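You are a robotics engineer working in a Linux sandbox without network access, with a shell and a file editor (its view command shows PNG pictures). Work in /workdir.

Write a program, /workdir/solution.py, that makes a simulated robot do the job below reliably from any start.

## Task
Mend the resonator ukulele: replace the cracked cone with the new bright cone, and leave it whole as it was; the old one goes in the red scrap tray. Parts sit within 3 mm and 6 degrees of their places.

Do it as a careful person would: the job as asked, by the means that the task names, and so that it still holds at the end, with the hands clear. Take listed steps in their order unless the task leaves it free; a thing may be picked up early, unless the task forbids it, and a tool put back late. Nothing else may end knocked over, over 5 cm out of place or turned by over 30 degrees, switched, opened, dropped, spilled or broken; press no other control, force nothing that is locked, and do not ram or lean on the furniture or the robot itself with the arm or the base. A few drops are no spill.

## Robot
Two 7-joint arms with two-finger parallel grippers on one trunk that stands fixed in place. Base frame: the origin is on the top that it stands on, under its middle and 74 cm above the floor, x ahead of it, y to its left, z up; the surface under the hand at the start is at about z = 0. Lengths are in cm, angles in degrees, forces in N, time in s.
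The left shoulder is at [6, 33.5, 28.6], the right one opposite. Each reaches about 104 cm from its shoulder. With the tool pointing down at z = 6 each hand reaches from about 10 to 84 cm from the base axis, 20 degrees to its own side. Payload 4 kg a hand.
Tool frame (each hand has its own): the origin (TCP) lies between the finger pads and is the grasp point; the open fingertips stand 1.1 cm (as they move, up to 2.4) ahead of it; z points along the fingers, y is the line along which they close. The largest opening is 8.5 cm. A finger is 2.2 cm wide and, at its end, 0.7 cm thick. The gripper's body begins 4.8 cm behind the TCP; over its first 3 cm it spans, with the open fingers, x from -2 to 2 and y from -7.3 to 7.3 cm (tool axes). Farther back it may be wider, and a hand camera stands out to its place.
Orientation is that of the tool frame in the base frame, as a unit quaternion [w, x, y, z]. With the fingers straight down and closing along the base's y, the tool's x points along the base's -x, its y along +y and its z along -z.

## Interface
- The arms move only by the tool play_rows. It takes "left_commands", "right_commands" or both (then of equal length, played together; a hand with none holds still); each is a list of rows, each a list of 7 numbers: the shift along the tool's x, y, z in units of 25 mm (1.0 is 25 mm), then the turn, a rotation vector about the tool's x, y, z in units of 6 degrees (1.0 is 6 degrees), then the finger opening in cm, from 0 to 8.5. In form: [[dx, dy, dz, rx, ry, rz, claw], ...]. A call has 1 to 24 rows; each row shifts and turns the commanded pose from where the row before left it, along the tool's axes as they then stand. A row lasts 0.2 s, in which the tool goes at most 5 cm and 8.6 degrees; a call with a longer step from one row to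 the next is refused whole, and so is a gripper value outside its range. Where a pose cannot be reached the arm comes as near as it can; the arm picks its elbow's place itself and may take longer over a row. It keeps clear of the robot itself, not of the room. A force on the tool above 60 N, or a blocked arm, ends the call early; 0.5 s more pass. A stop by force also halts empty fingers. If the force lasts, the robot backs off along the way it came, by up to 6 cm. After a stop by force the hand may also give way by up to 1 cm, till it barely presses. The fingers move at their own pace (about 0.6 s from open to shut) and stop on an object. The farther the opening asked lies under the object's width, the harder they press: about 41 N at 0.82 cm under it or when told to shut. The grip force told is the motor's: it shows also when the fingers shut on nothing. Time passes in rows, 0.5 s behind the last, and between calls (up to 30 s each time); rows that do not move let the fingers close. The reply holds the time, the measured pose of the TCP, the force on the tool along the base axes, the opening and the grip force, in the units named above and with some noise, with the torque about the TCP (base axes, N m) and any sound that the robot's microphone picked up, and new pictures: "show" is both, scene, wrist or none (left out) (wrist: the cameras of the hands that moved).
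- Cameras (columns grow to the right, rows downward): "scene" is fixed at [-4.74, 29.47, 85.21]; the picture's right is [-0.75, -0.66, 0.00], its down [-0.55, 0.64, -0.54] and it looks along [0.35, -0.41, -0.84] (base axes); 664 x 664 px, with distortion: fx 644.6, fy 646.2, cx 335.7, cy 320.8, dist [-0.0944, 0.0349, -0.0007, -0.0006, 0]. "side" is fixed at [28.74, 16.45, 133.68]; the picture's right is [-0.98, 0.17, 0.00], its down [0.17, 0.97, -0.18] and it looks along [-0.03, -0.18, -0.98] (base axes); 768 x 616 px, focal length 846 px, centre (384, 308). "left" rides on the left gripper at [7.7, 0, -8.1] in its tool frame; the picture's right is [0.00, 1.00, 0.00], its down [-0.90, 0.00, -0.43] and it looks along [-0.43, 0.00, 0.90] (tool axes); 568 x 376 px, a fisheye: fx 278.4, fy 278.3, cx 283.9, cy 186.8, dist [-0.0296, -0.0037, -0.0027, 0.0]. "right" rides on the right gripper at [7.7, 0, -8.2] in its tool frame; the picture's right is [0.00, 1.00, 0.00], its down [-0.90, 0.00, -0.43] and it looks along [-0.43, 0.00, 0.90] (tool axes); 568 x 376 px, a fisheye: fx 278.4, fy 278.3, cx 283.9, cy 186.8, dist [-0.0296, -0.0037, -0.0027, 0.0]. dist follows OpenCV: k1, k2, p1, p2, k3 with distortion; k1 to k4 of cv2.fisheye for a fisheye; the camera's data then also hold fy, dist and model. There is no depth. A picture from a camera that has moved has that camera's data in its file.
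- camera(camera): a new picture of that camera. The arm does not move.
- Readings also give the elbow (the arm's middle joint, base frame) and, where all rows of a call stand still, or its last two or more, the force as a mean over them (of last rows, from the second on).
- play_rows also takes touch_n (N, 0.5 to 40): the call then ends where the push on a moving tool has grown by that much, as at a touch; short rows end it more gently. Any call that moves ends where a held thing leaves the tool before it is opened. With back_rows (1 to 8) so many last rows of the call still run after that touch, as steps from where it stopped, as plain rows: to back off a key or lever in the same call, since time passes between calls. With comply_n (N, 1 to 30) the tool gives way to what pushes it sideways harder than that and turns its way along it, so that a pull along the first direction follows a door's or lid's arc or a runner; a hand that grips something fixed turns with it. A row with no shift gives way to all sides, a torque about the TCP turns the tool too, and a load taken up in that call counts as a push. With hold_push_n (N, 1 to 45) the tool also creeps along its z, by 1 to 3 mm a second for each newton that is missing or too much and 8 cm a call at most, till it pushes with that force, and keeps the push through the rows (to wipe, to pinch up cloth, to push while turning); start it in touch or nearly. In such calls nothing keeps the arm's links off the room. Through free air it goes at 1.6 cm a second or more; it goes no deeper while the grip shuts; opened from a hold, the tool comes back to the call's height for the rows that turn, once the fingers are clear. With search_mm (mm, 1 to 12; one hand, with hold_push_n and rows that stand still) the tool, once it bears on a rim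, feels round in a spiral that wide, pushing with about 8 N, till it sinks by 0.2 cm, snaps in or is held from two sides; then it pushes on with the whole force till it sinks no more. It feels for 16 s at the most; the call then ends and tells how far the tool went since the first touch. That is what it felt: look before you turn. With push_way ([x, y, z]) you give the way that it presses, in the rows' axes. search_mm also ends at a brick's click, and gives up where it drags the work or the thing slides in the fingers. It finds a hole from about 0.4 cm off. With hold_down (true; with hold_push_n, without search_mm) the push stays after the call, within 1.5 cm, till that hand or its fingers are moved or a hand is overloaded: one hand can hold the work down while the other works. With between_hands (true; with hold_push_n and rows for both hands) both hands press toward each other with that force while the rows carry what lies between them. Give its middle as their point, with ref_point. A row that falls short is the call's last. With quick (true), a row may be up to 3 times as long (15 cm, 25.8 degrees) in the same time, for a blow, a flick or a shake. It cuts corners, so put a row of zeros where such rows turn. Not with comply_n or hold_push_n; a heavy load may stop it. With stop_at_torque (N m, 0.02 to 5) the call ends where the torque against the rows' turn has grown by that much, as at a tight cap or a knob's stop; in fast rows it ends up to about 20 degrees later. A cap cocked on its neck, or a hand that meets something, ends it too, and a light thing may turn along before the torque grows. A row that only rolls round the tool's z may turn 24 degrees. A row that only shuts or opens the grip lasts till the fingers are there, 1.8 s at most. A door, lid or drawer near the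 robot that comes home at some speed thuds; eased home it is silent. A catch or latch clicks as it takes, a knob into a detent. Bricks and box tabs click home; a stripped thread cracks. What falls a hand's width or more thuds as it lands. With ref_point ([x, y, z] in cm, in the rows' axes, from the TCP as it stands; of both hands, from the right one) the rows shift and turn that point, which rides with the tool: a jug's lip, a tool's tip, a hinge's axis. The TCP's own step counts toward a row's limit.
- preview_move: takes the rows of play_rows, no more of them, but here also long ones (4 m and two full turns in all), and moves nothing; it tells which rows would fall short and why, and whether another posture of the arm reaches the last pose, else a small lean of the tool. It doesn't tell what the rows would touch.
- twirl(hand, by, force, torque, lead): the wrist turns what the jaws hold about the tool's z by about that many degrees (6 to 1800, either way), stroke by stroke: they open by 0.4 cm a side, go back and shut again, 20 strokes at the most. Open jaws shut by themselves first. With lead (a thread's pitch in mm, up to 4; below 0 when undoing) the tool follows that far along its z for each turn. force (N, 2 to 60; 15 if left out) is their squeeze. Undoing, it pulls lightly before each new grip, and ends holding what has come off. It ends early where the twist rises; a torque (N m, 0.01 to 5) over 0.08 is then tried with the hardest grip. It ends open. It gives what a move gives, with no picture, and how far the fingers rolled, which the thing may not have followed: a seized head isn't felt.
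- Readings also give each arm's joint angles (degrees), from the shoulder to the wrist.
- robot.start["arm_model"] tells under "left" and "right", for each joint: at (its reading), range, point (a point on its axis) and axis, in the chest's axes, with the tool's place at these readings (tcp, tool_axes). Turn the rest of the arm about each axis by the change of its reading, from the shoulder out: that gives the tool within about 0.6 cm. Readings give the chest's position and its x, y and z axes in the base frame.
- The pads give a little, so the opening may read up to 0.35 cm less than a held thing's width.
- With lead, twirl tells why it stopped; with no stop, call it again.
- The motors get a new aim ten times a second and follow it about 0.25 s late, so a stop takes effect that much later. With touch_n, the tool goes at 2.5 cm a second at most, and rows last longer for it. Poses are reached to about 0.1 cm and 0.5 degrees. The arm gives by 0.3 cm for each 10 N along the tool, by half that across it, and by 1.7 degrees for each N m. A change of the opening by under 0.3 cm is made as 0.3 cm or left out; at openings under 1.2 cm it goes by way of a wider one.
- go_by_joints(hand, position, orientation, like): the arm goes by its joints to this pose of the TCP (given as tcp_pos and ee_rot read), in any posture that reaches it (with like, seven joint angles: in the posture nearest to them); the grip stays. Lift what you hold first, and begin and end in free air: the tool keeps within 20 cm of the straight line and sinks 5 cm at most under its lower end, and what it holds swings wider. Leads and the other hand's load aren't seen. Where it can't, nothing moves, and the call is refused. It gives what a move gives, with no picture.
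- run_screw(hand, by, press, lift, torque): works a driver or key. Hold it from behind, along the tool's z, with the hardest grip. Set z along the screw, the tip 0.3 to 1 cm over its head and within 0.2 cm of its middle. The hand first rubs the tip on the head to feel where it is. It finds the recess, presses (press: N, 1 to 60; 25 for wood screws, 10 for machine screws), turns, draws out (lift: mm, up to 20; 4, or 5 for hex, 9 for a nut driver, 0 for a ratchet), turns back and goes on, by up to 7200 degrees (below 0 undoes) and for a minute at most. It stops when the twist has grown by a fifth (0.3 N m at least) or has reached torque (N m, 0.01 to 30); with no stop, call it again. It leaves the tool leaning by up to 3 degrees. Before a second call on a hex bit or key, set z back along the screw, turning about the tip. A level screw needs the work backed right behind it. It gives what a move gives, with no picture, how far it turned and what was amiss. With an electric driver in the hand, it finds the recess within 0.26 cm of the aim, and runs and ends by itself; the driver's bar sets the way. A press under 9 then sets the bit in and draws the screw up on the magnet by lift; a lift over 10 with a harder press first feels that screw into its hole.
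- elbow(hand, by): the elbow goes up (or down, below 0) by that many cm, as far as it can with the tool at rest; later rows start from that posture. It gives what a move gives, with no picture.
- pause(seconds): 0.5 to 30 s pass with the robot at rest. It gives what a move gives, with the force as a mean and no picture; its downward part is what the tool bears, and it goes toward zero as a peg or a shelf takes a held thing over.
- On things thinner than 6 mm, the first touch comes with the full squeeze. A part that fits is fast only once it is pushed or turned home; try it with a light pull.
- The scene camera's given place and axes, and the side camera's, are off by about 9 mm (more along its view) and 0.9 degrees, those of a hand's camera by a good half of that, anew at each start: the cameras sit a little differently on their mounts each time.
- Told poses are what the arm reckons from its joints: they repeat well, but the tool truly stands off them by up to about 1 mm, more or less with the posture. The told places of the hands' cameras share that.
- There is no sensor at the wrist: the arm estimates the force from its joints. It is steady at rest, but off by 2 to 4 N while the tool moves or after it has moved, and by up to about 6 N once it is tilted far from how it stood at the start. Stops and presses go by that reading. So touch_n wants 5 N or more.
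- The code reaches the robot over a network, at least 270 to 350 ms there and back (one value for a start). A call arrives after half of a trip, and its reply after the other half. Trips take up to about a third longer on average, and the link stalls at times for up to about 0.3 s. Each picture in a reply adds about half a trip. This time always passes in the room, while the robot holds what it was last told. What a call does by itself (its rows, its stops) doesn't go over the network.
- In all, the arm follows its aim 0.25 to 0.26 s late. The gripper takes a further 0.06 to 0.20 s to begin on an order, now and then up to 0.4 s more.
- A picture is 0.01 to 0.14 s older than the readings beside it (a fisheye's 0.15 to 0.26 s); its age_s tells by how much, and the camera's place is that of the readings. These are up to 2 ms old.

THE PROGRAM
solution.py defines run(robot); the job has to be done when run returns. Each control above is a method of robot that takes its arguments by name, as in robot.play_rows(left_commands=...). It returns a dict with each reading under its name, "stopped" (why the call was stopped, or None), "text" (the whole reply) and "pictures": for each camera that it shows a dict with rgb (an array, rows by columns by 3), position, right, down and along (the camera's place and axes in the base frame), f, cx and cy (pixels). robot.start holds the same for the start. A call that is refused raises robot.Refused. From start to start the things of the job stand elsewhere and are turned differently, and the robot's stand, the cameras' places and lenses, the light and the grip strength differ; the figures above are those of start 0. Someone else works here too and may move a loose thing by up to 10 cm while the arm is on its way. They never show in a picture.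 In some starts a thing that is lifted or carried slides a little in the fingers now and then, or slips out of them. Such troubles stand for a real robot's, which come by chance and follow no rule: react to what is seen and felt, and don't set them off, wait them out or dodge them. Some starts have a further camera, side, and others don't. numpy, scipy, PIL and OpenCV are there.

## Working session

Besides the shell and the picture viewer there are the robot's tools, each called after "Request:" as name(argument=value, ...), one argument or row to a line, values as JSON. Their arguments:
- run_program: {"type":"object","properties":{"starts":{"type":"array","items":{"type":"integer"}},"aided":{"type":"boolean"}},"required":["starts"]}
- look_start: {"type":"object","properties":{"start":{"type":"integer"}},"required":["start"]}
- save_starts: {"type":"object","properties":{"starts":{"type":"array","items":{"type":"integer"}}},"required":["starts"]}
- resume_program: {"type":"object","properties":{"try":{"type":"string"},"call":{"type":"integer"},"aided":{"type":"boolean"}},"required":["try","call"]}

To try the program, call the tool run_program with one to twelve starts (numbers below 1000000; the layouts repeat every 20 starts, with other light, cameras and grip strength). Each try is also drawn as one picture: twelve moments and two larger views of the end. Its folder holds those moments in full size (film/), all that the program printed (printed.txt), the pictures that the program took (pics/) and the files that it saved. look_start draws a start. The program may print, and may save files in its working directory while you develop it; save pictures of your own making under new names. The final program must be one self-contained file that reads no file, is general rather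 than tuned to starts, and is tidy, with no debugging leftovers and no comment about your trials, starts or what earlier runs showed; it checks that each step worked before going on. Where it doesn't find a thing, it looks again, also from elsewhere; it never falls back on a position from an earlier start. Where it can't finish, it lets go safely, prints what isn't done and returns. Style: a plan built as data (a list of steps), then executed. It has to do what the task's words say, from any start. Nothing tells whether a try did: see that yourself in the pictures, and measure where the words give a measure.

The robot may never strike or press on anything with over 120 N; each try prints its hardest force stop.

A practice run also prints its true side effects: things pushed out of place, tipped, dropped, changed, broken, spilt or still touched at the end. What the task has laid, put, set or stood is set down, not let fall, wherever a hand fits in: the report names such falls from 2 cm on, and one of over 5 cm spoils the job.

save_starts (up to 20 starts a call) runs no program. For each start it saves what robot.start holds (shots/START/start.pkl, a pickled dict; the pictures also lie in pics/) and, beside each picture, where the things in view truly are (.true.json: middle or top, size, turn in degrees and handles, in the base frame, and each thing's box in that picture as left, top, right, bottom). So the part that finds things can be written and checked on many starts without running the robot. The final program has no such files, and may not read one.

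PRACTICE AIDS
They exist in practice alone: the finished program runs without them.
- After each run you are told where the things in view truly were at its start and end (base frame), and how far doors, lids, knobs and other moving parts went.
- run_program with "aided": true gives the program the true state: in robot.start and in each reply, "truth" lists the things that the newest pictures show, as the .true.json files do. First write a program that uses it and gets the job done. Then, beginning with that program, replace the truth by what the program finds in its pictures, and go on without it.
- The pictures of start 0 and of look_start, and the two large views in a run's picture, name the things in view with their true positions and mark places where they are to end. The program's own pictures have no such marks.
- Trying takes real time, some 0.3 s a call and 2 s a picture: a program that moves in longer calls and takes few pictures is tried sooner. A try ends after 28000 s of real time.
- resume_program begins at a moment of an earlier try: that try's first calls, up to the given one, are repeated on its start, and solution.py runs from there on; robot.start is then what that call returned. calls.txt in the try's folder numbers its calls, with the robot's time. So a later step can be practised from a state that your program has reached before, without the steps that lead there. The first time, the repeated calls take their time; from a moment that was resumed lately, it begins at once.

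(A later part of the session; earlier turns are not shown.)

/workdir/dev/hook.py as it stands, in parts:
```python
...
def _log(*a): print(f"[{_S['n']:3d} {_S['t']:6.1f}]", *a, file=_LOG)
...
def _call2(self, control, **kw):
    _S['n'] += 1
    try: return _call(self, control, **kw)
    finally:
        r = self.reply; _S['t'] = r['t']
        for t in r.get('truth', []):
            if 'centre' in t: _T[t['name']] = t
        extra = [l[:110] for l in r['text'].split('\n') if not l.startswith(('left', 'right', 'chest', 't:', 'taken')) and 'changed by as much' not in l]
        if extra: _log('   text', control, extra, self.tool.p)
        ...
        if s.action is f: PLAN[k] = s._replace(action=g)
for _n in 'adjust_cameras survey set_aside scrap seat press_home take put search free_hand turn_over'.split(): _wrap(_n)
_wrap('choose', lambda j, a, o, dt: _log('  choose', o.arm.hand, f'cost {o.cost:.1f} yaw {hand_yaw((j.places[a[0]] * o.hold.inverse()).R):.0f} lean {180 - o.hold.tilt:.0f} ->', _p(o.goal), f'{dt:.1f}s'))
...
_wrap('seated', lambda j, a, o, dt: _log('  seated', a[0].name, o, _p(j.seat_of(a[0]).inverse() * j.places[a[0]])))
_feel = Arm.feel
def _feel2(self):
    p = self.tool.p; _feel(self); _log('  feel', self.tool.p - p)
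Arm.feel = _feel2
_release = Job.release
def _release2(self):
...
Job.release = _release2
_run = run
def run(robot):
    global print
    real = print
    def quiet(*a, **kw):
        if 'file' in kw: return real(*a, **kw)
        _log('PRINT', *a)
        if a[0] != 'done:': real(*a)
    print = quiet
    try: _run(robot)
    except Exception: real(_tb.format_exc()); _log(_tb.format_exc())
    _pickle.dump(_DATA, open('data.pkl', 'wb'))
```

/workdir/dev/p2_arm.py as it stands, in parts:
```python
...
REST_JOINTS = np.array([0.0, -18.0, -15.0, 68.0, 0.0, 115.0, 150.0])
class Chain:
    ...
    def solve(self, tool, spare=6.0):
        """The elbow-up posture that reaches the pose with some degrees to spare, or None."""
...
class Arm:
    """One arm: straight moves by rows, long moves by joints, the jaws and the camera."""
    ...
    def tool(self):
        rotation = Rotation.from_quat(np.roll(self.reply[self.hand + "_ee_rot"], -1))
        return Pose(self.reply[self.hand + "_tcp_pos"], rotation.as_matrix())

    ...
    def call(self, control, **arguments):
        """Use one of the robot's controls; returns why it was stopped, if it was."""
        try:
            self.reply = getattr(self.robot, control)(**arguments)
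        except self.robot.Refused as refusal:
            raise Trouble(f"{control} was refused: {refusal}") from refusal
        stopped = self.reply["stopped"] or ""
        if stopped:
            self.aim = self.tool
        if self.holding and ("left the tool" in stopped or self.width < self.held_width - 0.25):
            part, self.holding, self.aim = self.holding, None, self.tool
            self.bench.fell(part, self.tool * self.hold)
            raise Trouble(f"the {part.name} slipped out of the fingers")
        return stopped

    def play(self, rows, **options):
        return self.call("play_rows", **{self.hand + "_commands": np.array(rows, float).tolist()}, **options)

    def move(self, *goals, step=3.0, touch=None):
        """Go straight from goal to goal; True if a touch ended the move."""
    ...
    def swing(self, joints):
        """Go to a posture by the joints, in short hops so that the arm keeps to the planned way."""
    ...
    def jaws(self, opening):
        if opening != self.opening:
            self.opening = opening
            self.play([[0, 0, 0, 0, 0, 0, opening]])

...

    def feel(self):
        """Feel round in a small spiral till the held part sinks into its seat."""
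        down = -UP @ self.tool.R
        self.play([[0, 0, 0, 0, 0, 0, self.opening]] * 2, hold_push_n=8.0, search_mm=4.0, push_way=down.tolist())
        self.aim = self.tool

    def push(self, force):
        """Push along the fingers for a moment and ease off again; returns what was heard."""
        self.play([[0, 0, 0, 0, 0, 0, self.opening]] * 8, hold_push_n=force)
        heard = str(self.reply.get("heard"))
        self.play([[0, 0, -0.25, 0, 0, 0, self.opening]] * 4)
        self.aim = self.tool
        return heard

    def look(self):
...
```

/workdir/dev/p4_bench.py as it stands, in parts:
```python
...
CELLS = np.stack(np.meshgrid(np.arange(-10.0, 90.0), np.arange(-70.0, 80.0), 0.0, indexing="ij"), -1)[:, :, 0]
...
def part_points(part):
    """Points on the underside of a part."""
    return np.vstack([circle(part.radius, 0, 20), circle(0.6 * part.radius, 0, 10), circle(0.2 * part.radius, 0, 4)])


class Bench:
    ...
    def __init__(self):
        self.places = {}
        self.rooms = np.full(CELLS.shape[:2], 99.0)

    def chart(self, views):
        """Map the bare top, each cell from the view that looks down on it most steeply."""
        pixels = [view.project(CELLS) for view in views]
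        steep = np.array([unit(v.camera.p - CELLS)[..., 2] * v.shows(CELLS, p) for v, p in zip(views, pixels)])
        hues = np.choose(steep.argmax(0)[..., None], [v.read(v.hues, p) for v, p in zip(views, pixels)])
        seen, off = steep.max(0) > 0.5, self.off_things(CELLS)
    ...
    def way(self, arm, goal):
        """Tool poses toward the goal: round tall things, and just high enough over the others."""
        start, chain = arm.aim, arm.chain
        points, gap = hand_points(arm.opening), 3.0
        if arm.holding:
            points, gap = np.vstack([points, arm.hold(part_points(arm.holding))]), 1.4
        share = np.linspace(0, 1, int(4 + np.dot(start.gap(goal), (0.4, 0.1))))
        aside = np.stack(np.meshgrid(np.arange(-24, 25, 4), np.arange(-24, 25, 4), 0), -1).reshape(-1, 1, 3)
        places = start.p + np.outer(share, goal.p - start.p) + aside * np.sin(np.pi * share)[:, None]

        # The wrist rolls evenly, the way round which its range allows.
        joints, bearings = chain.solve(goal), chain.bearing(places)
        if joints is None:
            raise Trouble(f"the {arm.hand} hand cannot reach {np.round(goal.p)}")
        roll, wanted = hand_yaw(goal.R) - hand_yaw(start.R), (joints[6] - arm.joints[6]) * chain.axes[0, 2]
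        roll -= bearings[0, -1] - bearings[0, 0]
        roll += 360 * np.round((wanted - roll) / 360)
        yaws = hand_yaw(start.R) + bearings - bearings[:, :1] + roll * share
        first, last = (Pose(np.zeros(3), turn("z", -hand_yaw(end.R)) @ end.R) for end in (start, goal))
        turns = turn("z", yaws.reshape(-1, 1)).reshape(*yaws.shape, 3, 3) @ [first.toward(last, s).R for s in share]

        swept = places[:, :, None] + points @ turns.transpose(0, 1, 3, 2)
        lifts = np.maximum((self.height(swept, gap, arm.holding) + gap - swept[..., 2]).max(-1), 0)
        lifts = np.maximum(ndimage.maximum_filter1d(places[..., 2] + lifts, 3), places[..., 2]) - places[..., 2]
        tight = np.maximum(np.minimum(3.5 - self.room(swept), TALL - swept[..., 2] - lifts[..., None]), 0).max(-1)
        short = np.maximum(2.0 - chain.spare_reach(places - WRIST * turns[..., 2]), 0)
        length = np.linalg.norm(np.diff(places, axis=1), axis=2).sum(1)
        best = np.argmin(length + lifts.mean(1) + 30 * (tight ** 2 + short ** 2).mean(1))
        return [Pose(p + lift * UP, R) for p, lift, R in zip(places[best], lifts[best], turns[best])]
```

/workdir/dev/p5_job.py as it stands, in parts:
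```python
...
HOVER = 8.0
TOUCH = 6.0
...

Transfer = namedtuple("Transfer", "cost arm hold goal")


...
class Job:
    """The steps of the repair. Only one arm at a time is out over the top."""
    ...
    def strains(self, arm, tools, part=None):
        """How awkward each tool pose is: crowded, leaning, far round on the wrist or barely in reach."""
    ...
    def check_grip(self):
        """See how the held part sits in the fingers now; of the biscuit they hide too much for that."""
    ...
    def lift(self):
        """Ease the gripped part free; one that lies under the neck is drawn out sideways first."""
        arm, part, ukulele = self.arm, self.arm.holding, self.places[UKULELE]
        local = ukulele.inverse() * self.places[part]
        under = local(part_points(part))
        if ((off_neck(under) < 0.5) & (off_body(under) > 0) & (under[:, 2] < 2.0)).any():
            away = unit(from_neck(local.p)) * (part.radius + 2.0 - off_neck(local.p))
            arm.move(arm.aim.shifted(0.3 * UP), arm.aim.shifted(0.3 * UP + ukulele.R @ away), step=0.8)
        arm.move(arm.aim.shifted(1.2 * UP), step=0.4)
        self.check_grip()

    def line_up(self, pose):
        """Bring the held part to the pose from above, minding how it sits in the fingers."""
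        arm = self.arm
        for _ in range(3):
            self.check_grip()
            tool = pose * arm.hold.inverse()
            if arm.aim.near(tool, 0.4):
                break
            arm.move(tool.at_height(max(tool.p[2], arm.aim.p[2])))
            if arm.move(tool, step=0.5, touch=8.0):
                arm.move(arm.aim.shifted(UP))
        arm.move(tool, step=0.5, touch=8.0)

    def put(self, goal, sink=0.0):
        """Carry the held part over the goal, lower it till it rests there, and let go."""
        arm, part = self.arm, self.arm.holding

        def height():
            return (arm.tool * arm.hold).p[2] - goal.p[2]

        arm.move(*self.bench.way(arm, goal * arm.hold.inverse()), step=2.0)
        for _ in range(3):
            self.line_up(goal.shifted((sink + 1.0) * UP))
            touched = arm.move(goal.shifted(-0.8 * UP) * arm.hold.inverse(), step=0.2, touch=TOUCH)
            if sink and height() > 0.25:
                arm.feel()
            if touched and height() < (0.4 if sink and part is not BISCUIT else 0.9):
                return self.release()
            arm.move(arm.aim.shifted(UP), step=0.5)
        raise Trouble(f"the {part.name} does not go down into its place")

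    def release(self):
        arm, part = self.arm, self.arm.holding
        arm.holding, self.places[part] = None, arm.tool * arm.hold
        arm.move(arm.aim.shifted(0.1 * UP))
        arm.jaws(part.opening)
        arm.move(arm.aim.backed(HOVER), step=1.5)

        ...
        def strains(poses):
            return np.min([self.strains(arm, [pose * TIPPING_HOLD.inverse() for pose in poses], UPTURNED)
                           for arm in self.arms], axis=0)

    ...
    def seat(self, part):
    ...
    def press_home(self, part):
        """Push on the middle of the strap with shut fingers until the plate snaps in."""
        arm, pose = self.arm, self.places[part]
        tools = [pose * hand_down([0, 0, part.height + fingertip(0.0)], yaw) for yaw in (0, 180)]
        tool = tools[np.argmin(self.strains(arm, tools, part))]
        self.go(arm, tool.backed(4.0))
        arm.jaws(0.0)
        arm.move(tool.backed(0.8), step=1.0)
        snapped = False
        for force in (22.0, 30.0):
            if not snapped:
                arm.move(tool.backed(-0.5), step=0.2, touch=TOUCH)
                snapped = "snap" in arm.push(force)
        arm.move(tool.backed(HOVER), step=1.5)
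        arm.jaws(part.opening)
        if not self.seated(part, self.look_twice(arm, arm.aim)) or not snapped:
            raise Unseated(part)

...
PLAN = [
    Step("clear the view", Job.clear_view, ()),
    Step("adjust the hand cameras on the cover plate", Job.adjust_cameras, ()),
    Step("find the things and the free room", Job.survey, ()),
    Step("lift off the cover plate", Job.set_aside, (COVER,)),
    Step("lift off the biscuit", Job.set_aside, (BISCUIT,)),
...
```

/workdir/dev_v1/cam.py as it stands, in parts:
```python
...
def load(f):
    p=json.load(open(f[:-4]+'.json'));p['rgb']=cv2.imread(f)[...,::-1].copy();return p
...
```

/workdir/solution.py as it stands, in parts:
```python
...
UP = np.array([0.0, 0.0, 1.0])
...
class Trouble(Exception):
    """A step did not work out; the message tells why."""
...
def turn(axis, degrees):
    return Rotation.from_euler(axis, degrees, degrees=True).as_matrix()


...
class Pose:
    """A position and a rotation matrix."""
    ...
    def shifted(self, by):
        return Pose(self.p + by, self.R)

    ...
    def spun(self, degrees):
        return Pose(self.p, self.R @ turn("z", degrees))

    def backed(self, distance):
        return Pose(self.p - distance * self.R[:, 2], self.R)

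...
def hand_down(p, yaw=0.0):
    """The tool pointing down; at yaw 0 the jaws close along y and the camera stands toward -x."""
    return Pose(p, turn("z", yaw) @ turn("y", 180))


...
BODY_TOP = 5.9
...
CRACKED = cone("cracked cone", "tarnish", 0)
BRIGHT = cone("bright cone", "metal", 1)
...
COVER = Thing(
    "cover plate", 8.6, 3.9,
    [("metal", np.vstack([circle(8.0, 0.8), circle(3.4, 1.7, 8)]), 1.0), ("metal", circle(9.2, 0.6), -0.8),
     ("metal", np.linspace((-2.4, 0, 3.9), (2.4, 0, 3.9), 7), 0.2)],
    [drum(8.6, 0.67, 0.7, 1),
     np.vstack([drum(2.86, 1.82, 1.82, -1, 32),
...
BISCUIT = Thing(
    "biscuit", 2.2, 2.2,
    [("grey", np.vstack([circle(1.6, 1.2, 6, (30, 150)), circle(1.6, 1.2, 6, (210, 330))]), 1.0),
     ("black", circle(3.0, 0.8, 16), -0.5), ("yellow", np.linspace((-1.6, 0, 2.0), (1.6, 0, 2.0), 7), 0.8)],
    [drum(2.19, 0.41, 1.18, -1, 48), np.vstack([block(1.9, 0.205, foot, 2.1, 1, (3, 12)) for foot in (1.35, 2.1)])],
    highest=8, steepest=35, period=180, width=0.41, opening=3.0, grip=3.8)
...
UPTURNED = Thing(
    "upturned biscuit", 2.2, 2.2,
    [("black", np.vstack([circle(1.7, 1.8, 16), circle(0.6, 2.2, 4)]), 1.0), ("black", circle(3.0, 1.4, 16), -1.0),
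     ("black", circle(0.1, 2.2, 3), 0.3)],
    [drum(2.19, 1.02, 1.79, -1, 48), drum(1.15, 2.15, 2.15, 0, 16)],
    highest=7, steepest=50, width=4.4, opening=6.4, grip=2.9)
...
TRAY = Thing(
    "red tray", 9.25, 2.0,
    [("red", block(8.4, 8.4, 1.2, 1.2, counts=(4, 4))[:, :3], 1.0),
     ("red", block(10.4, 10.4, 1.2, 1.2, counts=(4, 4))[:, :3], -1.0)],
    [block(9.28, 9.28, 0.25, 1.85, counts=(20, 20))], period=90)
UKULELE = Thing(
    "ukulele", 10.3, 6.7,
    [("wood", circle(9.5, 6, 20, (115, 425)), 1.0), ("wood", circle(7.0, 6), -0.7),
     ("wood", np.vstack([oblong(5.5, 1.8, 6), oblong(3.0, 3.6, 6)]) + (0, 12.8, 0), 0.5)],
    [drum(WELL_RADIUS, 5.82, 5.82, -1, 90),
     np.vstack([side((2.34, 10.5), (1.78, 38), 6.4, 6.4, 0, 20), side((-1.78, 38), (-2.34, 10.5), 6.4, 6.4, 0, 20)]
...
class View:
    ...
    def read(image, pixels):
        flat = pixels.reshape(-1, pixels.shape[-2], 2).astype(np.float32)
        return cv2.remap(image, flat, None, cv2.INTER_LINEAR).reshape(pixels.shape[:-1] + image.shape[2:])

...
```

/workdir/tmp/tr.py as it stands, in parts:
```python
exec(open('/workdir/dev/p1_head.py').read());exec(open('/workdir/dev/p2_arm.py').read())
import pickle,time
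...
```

Request:
resume_program(
  try="012_start48",
  call=52,
  aided=true,
)

```text
start 48: the program ran to its end; ended at 138 s after 18 calls; force stops 0; side effects: uke cover is still touched; picture: runs/014_start48/film.png
truly, at the start (base frame, cm): bright cone middle [27.3, 16.5, 1.6], turned -90.0 degrees; bridge biscuit middle [39.8, -4.5, 7.2], turned -90.0 degrees; cover plate middle [39.8, -4.5, 7.4], turned -90.0 degrees; cracked cone middle [39.8, -4.5, 5.0], turned -90.0 degrees; red scrap tray top [31.3, -28.0, 0.4], turned 90.0 degrees; red scrap tray middle [31.3, -28.0, 1.0], turned -90.0 degrees; ukulele leaflet middle [62.0, -4.0, 13.3], turned -89.0 degrees; resonator ukulele middle [39.8, 14.5, 3.5], turned -90.0 degrees
truly, at the end (base frame, cm): bright cone middle [27.3, 16.5, 1.6], turned -90.0 degrees; bridge biscuit middle [39.8, -4.6, 8.1], turned -90.0 degrees; cover plate middle [39.8, -4.6, 8.3], turned -90.0 degrees; cracked cone middle [39.8, -4.7, 5.9], turned -90.0 degrees; red scrap tray top [31.3, -28.0, 0.4], turned 90.0 degrees; resonator ukulele middle [39.7, 14.2, 3.4], turned -90.0 degrees; ukulele leaflet middle [62.0, -4.0, 13.3], turned -89.0 degrees; red scrap tray middle [31.3, -28.0, 1.0], turned -90.0 degrees
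start [39.72 -4.43 11.08] [0.8, 2.9, -8.1] [-0.79, 0.06, -0.22] 1.79 None None [('cover', 8.5, 4), ('reson', 3.4, 4)]
p [39.72 -4.42 11.08] [0.6, 2.8, -8.1] [-0.77, 0.01, -0.23] 1.79 None None [('cover', 8.5, 4), ('reson', 3.4, 4)]
dz 1 [39.7  -4.46 12.1 ] [1.0, 1.8, -9.6] [-0.82, 0.05, -0.28] 1.79 None None [('cover', 9.5, 4), ('reson', 4.4, 4)]
p [39.69 -4.45 12.07] [0.9, 1.9, -9.7] [-0.83, 0.04, -0.27] 1.79 None None [('cover', 9.4, 4), ('reson', 4.3, 4)]
dz -2.2 [39.64 -4.47 10.06] [-0.8, -1.0, -3.0] [-0.09, -0.2, -0.08] 1.79 None None [('cover', 7.4, 0), ('reson', 3.5, 0)]
p [39.64 -4.46 10.07] [-0.7, -1.4, -3.0] [-0.11, -0.16, -0.07] 1.79 None None [('cover', 7.4, 0), ('reson', 3.5, 0)]
dz 0.2 [39.65 -4.41 10.13] [-0.4, 1.0, -5.0] [-0.26, -0.21, -0.1] 1.79 None None [('cover', 7.5, 0), ('reson', 3.5, 0)]
dz 0.2 [39.66 -4.38 10.27] [1.0, 2.3, -7.6] [-0.5, 0.0, -0.16] 1.79 None None [('cover', 7.6, 1), ('reson', 3.5, 1)]
dz 0.2 [39.64 -4.42 10.56] [0.4, 2.1, -8.2] [-0.62, 0.0, -0.24] 1.79 None None [('cover', 7.9, 2), ('reson', 3.5, 2)]
dz 0.2 [39.68 -4.45 10.65] [0.9, 2.1, -8.0] [-0.59, 0.14, -0.25] 1.79 None None [('cover', 8.0, 2), ('reson', 3.5, 2)]
dz 0.2 [39.7  -4.48 10.91] [0.2, 1.9, -7.6] [-0.57, 0.01, -0.26] 1.79 None None [('cover', 8.2, 3), ('reson', 3.5, 3)]
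dz 0.2 [39.73 -4.38 11.09] [-0.2, 2.0, -9.0] [-0.79, -0.15, -0.21] 1.79 None None [('cover', 8.4, 3), ('reson', 3.4, 3)]
p [39.73 -4.38 11.09] [-0.8, 2.1, -9.1] [-0.71, -0.22, -0.23] 1.79 None None [('cover', 8.4, 3), ('reson', 3.4, 3)]
dz -1.2 [39.7  -4.51 10.08] [1.4, -0.8, -0.3] [-0.02, 0.05, -0.03] 1.76 None None [('cover', 7.4, 0), ('reson', 3.5, 0)]
dz 0 [39.7  -4.53 10.12] [1.5, 1.9, 1.8] [-0.25, 0.13, -0.08] 4.0 None None [('cover', 7.4, 0), ('reson', 3.5, 0)]
dz 0 [39.7  -4.46 10.09] [1.5, 2.9, 2.5] [-0.06, 0.01, 0.06] 1.79 None None [('cover', 7.4, 0), ('reson', 3.5, 0)]
dz 1.2 [39.69 -4.47 11.1 ] [0.5, 1.1, -7.4] [-0.57, -0.1, -0.15] 1.79 None None [('cover', 8.3, 3), ('reson', 3.4, 3)]
p [39.68 -4.48 11.08] [0.2, 0.7, -6.8] [-0.62, -0.11, -0.15] 1.79 None None [('cover', 8.3, 3), ('reson', 3.4, 3)]
```

Request:
save_starts(
  starts=[48],
)

```text
shots/48: start.pkl, pics/000_scene.true.json, pics/000_right.true.json, pics/000_left.true.json, pics/000_side.true.json
```

```bash
cd /workdir && python3 - <<'EOF'
def sub(f,a,b):
    s=open(f).read();assert s.count(a)==1,(f,a);open(f,'w').write(s.replace(a,b))
f='/workdir/dev/p2_arm.py'
sub(f,'''        stopped = self.reply["stopped"] or ""
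''','''        self.bench.hear(str(self.reply.get("heard")))
        stopped = self.reply["stopped"] or ""
''')
sub(f,'''    def feel(self):
        """Feel round in a small spiral till the held part sinks into its seat."""
        down = -UP @ self.tool.R
        self.play([[0, 0, 0, 0, 0, 0, self.opening]] * 2, hold_push_n=8.0, search_mm=4.0, push_way=down.tolist())
        self.aim = self.tool

    def push(self, force):
        """Push along the fingers for a moment and ease off again; returns what was heard."""
        self.play([[0, 0, 0, 0, 0, 0, self.opening]] * 8, hold_push_n=force)
        heard = str(self.reply.get("heard"))
        self.play([[0, 0, -0.25, 0, 0, 0, self.opening]] * 4)
        self.aim = self.tool
        return heard
''','''    def push(self, force, **options):
        """Push straight down with this force."""
        down = -UP @ self.tool.R
        self.play([[0, 0, 0, 0, 0, 0, self.opening]] * 8, hold_push_n=force, push_way=down.tolist(), **options)
        self.aim = self.tool

    def ease_off(self):
        """Rise clear after a push, under which the arm had given way."""
        self.play([[*(0.25 * UP @ self.tool.R), 0, 0, 0, self.opening]] * 4)
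        self.aim = self.tool
''')
f='/workdir/dev/p4_bench.py'
sub(f,'''        self.rooms = np.full(CELLS.shape[:2], 99.0)
''','''        self.rooms = np.full(CELLS.shape[:2], 99.0)
        self.latched = True             # whether the cover plate is fast in the ukulele

    def hear(self, sounds):
        """The cover plate snaps when it goes home and pops when it comes loose."""
        self.latched = "snap" in sounds or self.latched and "pop" not in sounds
''')
sub(f,"part_points(arm.holding))]), 1.4","part_points(arm.holding))]), 2.0")
f='/workdir/dev/p5_job.py'
sub(f,"                arm.feel()\n","                arm.push(8.0, search_mm=4.0)\n")
sub(f,'''        arm.move(arm.aim.shifted(1.2 * UP), step=0.4)
        self.check_grip()
''','''        arm.move(arm.aim.shifted(1.2 * UP), step=0.4)
        if part is COVER and self.bench.latched:
            arm.move(arm.aim.shifted(-1.2 * UP), step=0.4)
            self.pull_free()
        self.check_grip()

    def pull_free(self):
        """Pull the gripped plate out of its catch while the other hand holds the ukulele down by its edge."""
        arm, helper = self.arm, next(other for other in self.arms if other is not self.arm)
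        yaws = helper.chain.side * np.array([45, 70, 110, 135])
        tools = [self.places[UKULELE].spun(yaw) * STEADYING for yaw in yaws]
        tools = [tools[k] for k in np.argsort(self.strains(helper, tools))
                 if all(helper.chain.solve(tools[k].backed(by)) is not None for by in (0, HOVER))]
        try:
            if tools:
                helper.jaws(0.0)
                helper.swing(helper.chain.solve(tools[0].backed(HOVER)))
                helper.move(tools[0].shifted(1.5 * UP), step=1.5)
                helper.move(tools[0].shifted(-0.5 * UP), step=0.2, touch=TOUCH)
                helper.push(30.0, hold_down=True)
                if not arm.move(arm.aim.shifted(2.0 * UP), step=0.2, touch=35.0):
                    return
            self.release()
            raise Trouble("the cover plate does not come loose")
        finally:
            if helper.aim.p[2] < 12.0:
                helper.ease_off()
                helper.move(helper.aim.backed(HOVER), step=1.5)
            helper.swing(REST_JOINTS)
            helper.jaws(8.5)
''')
sub(f,'''        snapped = False
        for force in (22.0, 30.0):
            if not snapped:
                arm.move(tool.backed(-0.5), step=0.2, touch=TOUCH)
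                snapped = "snap" in arm.push(force)
''','''        for force in (22.0, 30.0):
            if not self.bench.latched:
                arm.move(tool.backed(-0.5), step=0.2, touch=TOUCH)
                arm.push(force)
                arm.ease_off()
''')
sub(f,"or not snapped:","or not self.bench.latched:")
sub(f,'''
Transfer = namedtuple''','''# Shut fingertips on the edge of the ukulele's top, with the hand leaning outward.
STEADYING = (hand_down([10.0, 0, BODY_TOP + 0.1], 180) * Pose([0, 0, 0], turn("y", -20))).backed(2.4)

Transfer = namedtuple''')
f='/workdir/dev/hook.py'
sub(f,"_feel = Arm.feel\ndef _feel2(self):\n    p = self.tool.p; _feel(self); _log('  feel', self.tool.p - p)\nArm.feel = _feel2\n",
"_push = Arm.push\ndef _push2(self, f, **kw):\n    p = self.tool.p; _push(self, f, **kw); _log('  feel' if 'search_mm' in kw else '  push', f, self.tool.p - p, self.reply[self.hand + '_contact_force'])\nArm.push = _push2\n")
sub(f,"free_hand turn_over'","free_hand turn_over pull_free'")
sub(f,"'t:', 'taken')","'t:', 'taken', 'stops so far')")
sub(f,"    _pickle.dump(_DATA, open('data.pkl', 'wb'))","    _pickle.dump(_DATA, open('data.pkl', 'wb'))\n    _pickle.dump(dict(start={k: v for k, v in robot.start.items() if k != 'pictures'}, rooms=_S['job'].bench.rooms), open('state.pkl', 'wb'))")
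sub(f,"_run = run\n","_init = Job.__init__\ndef _init2(self, robot):\n    _init(self, robot); _S['job'] = self\nJob.__init__ = _init2\n_run = run\n")
sub(f,"        if a[0] != 'done:': real(*a)","        if a[0] != 'done:' and _S.setdefault('said', 0) < 6: real(*[str(x)[:130] for x in a]); _S['said'] += 1")
EOF
cat > dev/mkresume.py <<'EOF'
"""mkresume.py RUN CALL 'python lines run on job' FIRST_STEP -> builds solution.py that resumes there"""
import sys,pickle,os,subprocess,numpy as np,base64,zlib
run,call,setup,first=sys.argv[1],int(sys.argv[2]),sys.argv[3],sys.argv[4]
d='/workdir/runs/'+run;D=pickle.load(open(d+'/data.pkl','rb'))
if os.path.exists(d+'/state.pkl'): S=pickle.load(open(d+'/state.pkl','rb'))
else:
    s=pickle.load(open(f'/workdir/shots/{run.split("start")[1]}/start.pkl','rb'));S=dict(start={k:v for k,v in s.items() if k!='pictures'},rooms=None)
if 'arm_model' not in S['start']: raise SystemExit('no model')
last=min(D,key=lambda x:abs(x['n']-call))
S['places']=last['places'];S['cams']={x['hand']:(x['mount'],x['white']) for x in D if x['hand']!=last['hand']}
S['cams'][last['hand']]=(last['mount'],last['white']);S['hand']=last['hand']
if 'right' in S['cams'] and not S['cams']['right'][0].any():
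    for line in open(d+'/log.txt'): pass
blob=base64.b64encode(zlib.compress(pickle.dumps(S))).decode()
open('/workdir/dev/_resume.py','w').write(f'''
import base64 as _b64, zlib as _z, types as _ty
_ST = _pickle.loads(_z.decompress(_b64.b64decode("{blob}")))
def _init3(job, robot):
    _init2(job, _ty.SimpleNamespace(start=_ST['start']))
    r = robot.pause(seconds=0.5)
    for a in job.arms:
        a.robot, a.reply = robot, r; a.aim = a.tool; a.opening = round(min(a.width, 8.5), 1); a.mount, a.white = _ST['cams'][a.hand]
        if a.hand == _ST['hand']: job.arm = a
    for t in (COVER, BISCUIT, UPTURNED, CRACKED, BRIGHT, TRAY, UKULELE):
        if t.name in _ST['places']: job.places[t] = Pose(*_ST['places'][t.name])
    if _ST['rooms'] is not None: job.bench.rooms = _ST['rooms']
    robot.start.update({{k: v for k, v in _ST['start'].items() if k == 'arm_model'}})
    arm = job.arm; P = job.places
'''+''.join('    '+l+'\n' for l in setup.split('\n'))+f'''Job.__init__ = _init3
PLAN[:] = PLAN[{first}]
''')
subprocess.run(['/workdir/build.sh','hook.py','_resume.py'])
EOF
python3 dev/mkresume.py 012_start48 52 "arm.opening=0.0; arm.holding=COVER; arm.held_width=arm.width; arm.hold=hand_down([0,0,4.5]).inverse()
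arm.move(arm.aim.at_height(9.95),step=.4)
_mv=Arm.move
def slow(self,*g,step=3.0,touch=None):
    if touch!=35.0: return _mv(self,*g,step=step,touch=touch)
    for k in range(12):
        _mv(self,self.aim.shifted(.15*UP)); _log('pull',self.tool.p,self.reply['left_contact_force'],self.reply['right_contact_force'],job.bench.latched)
Arm.move=slow
job.lift(); arm.look()" "0:0"
```

```text
1522 ../solution.py
```

Request:
resume_program(
  try="012_start48",
  call=52,
  aided=true,
)

```text
start 48: the program ran to its end; ended at 159 s after 21 calls; force stops 0; side effects: uke cover is still touched; picture: runs/016_start48/film.png
truly, at the start (base frame, cm): bright cone middle [27.3, 16.5, 1.6], turned -90.0 degrees; bridge biscuit middle [39.8, -4.5, 7.2], turned -90.0 degrees; cover plate middle [39.8, -4.5, 7.4], turned -90.0 degrees; cracked cone middle [39.8, -4.5, 5.0], turned -90.0 degrees; red scrap tray top [31.3, -28.0, 0.4], turned 90.0 degrees; red scrap tray middle [31.3, -28.0, 1.0], turned -90.0 degrees; ukulele leaflet middle [62.0, -4.0, 13.3], turned -89.0 degrees; resonator ukulele middle [39.8, 14.5, 3.5], turned -90.0 degrees
truly, at the end (base frame, cm): bright cone middle [27.3, 16.5, 1.6], turned -90.0 degrees; bridge biscuit middle [39.8, -4.4, 7.2], turned -90.0 degrees; cover plate middle [39.8, -4.4, 8.0], turned -90.0 degrees; cracked cone middle [39.8, -4.4, 5.0], turned -90.0 degrees; red scrap tray top [31.3, -28.0, 0.4], turned 90.0 degrees; resonator ukulele middle [39.7, 14.6, 3.5], turned -90.0 degrees; ukulele leaflet middle [62.0, -4.0, 13.3], turned -89.0 degrees; red scrap tray middle [31.3, -28.0, 1.0], turned -90.0 degrees
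Traceback (most recent call last):
  File "solution.py", line 1494, in run
    try: _run(robot)
         ~~~~^^^^^^^
  File "solution.py", line 1397, in run
    job, todo, setbacks = Job(robot), list(PLAN), 0
                          ~~~^^^^^^^
  File "solution.py", line 1520, in _init3
    job.lift(); arm.look()
    ~~~~~~~~^^
  File "solution.py", line 1154, in lift
    self.pull_free()
    ~~~~~~~~~~~~~~^^
  File "solution.py", line 1462, in g
    try: out = f(self, *a, **kw)
               ~^^^^^^^^^^^^^^^^
  File "solution.py", line 1171, in pull_free
    if not arm.move(arm.aim.shifted(2.0 * UP), step=0.2, touch=35.0):
           ~~~~~~~~^^^^^^^^^^^^^^^^^^^^^^^^^^^^^^^^^^^^^^^^^^^^^^^^^
  File "solution.py", line 1518, in slow
    _mv(self,self.aim.shifted(.15*UP)); _log('pull',self.tool.p,self.reply['left_contact_force'],self.reply['right_contact_force'],job.bench.latched)
    ~~~^^^^^^^^^^^^^^^^^^^^^^^^^^^^^^^
  File "solution.py", line 787, in move
    raise Trouble(f"the {self.hand} hand did not get there: {stopped or 'it fell short'}")
<run_path>.Trouble: the left hand did not get there: it fell short
```

```bash
cd /workdir && cut -c1-170 runs/015_start48/log.txt
```

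```text
cut: runs/015_start48/log.txt: No such file or directory
```

```bash
cd /workdir; cat runs/016_start48/log.txt | cut -c1-220 | tail -60; wc -l dev/p*.py; cat build.sh
```

```text
[  3  113.9] PULL_FREE
[ 11  137.1]   push 30.0 [ 0.21 -0.02 -0.09] [-6.8, -6.2, 28.9]
[ 12  138.2] pull [39.67 -4.44 10.12] [2.3, 1.6, -11.5] [-6.8, -6.0, 28.6] True
[ 13  139.2] pull [39.68 -4.44 10.13] [3.2, 0.0, -13.9] [-6.8, -6.1, 28.6] True
[ 14  140.3]    text play_rows ['heard: pop'] [39.82 -4.58 11.29]
[ 20  159.1]   !! pull_free the left hand did not get there: it fell short
[ 20  159.1] Traceback (most recent call last):
  File "solution.py", line 1494, in run
    try: _run(robot)
         ~~~~^^^^^^^
  File "solution.py", line 1397, in run
    job, todo, setbacks = Job(robot), list(PLAN), 0
                          ~~~^^^^^^^
  File "solution.py", line 1520, in _init3
    job.lift(); arm.look()
    ~~~~~~~~^^
  File "solution.py", line 1154, in lift
    self.pull_free()
    ~~~~~~~~~~~~~~^^
  File "solution.py", line 1462, in g
    try: out = f(self, *a, **kw)
               ~^^^^^^^^^^^^^^^^
  File "solution.py", line 1171, in pull_free
    if not arm.move(arm.aim.shifted(2.0 * UP), step=0.2, touch=35.0):
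           ~~~~~~~~^^^^^^^^^^^^^^^^^^^^^^^^^^^^^^^^^^^^^^^^^^^^^^^^^
  File "solution.py", line 1518, in slow
    _mv(self,self.aim.shifted(.15*UP)); _log('pull',self.tool.p,self.reply['left_contact_force'],self.reply['right_contact_force'],job.bench.latched)
    ~~~^^^^^^^^^^^^^^^^^^^^^^^^^^^^^^^
  File "solution.py", line 787, in move
    raise Trouble(f"the {self.hand} hand did not get there: {stopped or 'it fell short'}")
<run_path>.Trouble: the left hand did not get there: it fell short

  130 dev/p1_head.py
  214 dev/p2_arm.py
  151 dev/p2_things.py
  334 dev/p3_view.py
  116 dev/p4_bench.py
  471 dev/p5_job.py
 1416 total
#!/bin/bash
cd /workdir/dev
cat p1_head.py p2_things.py p3_view.py p2_arm.py p4_bench.py p5_job.py $@ > ../solution.py
python3 -m py_compile ../solution.py && wc -l ../solution.py
```

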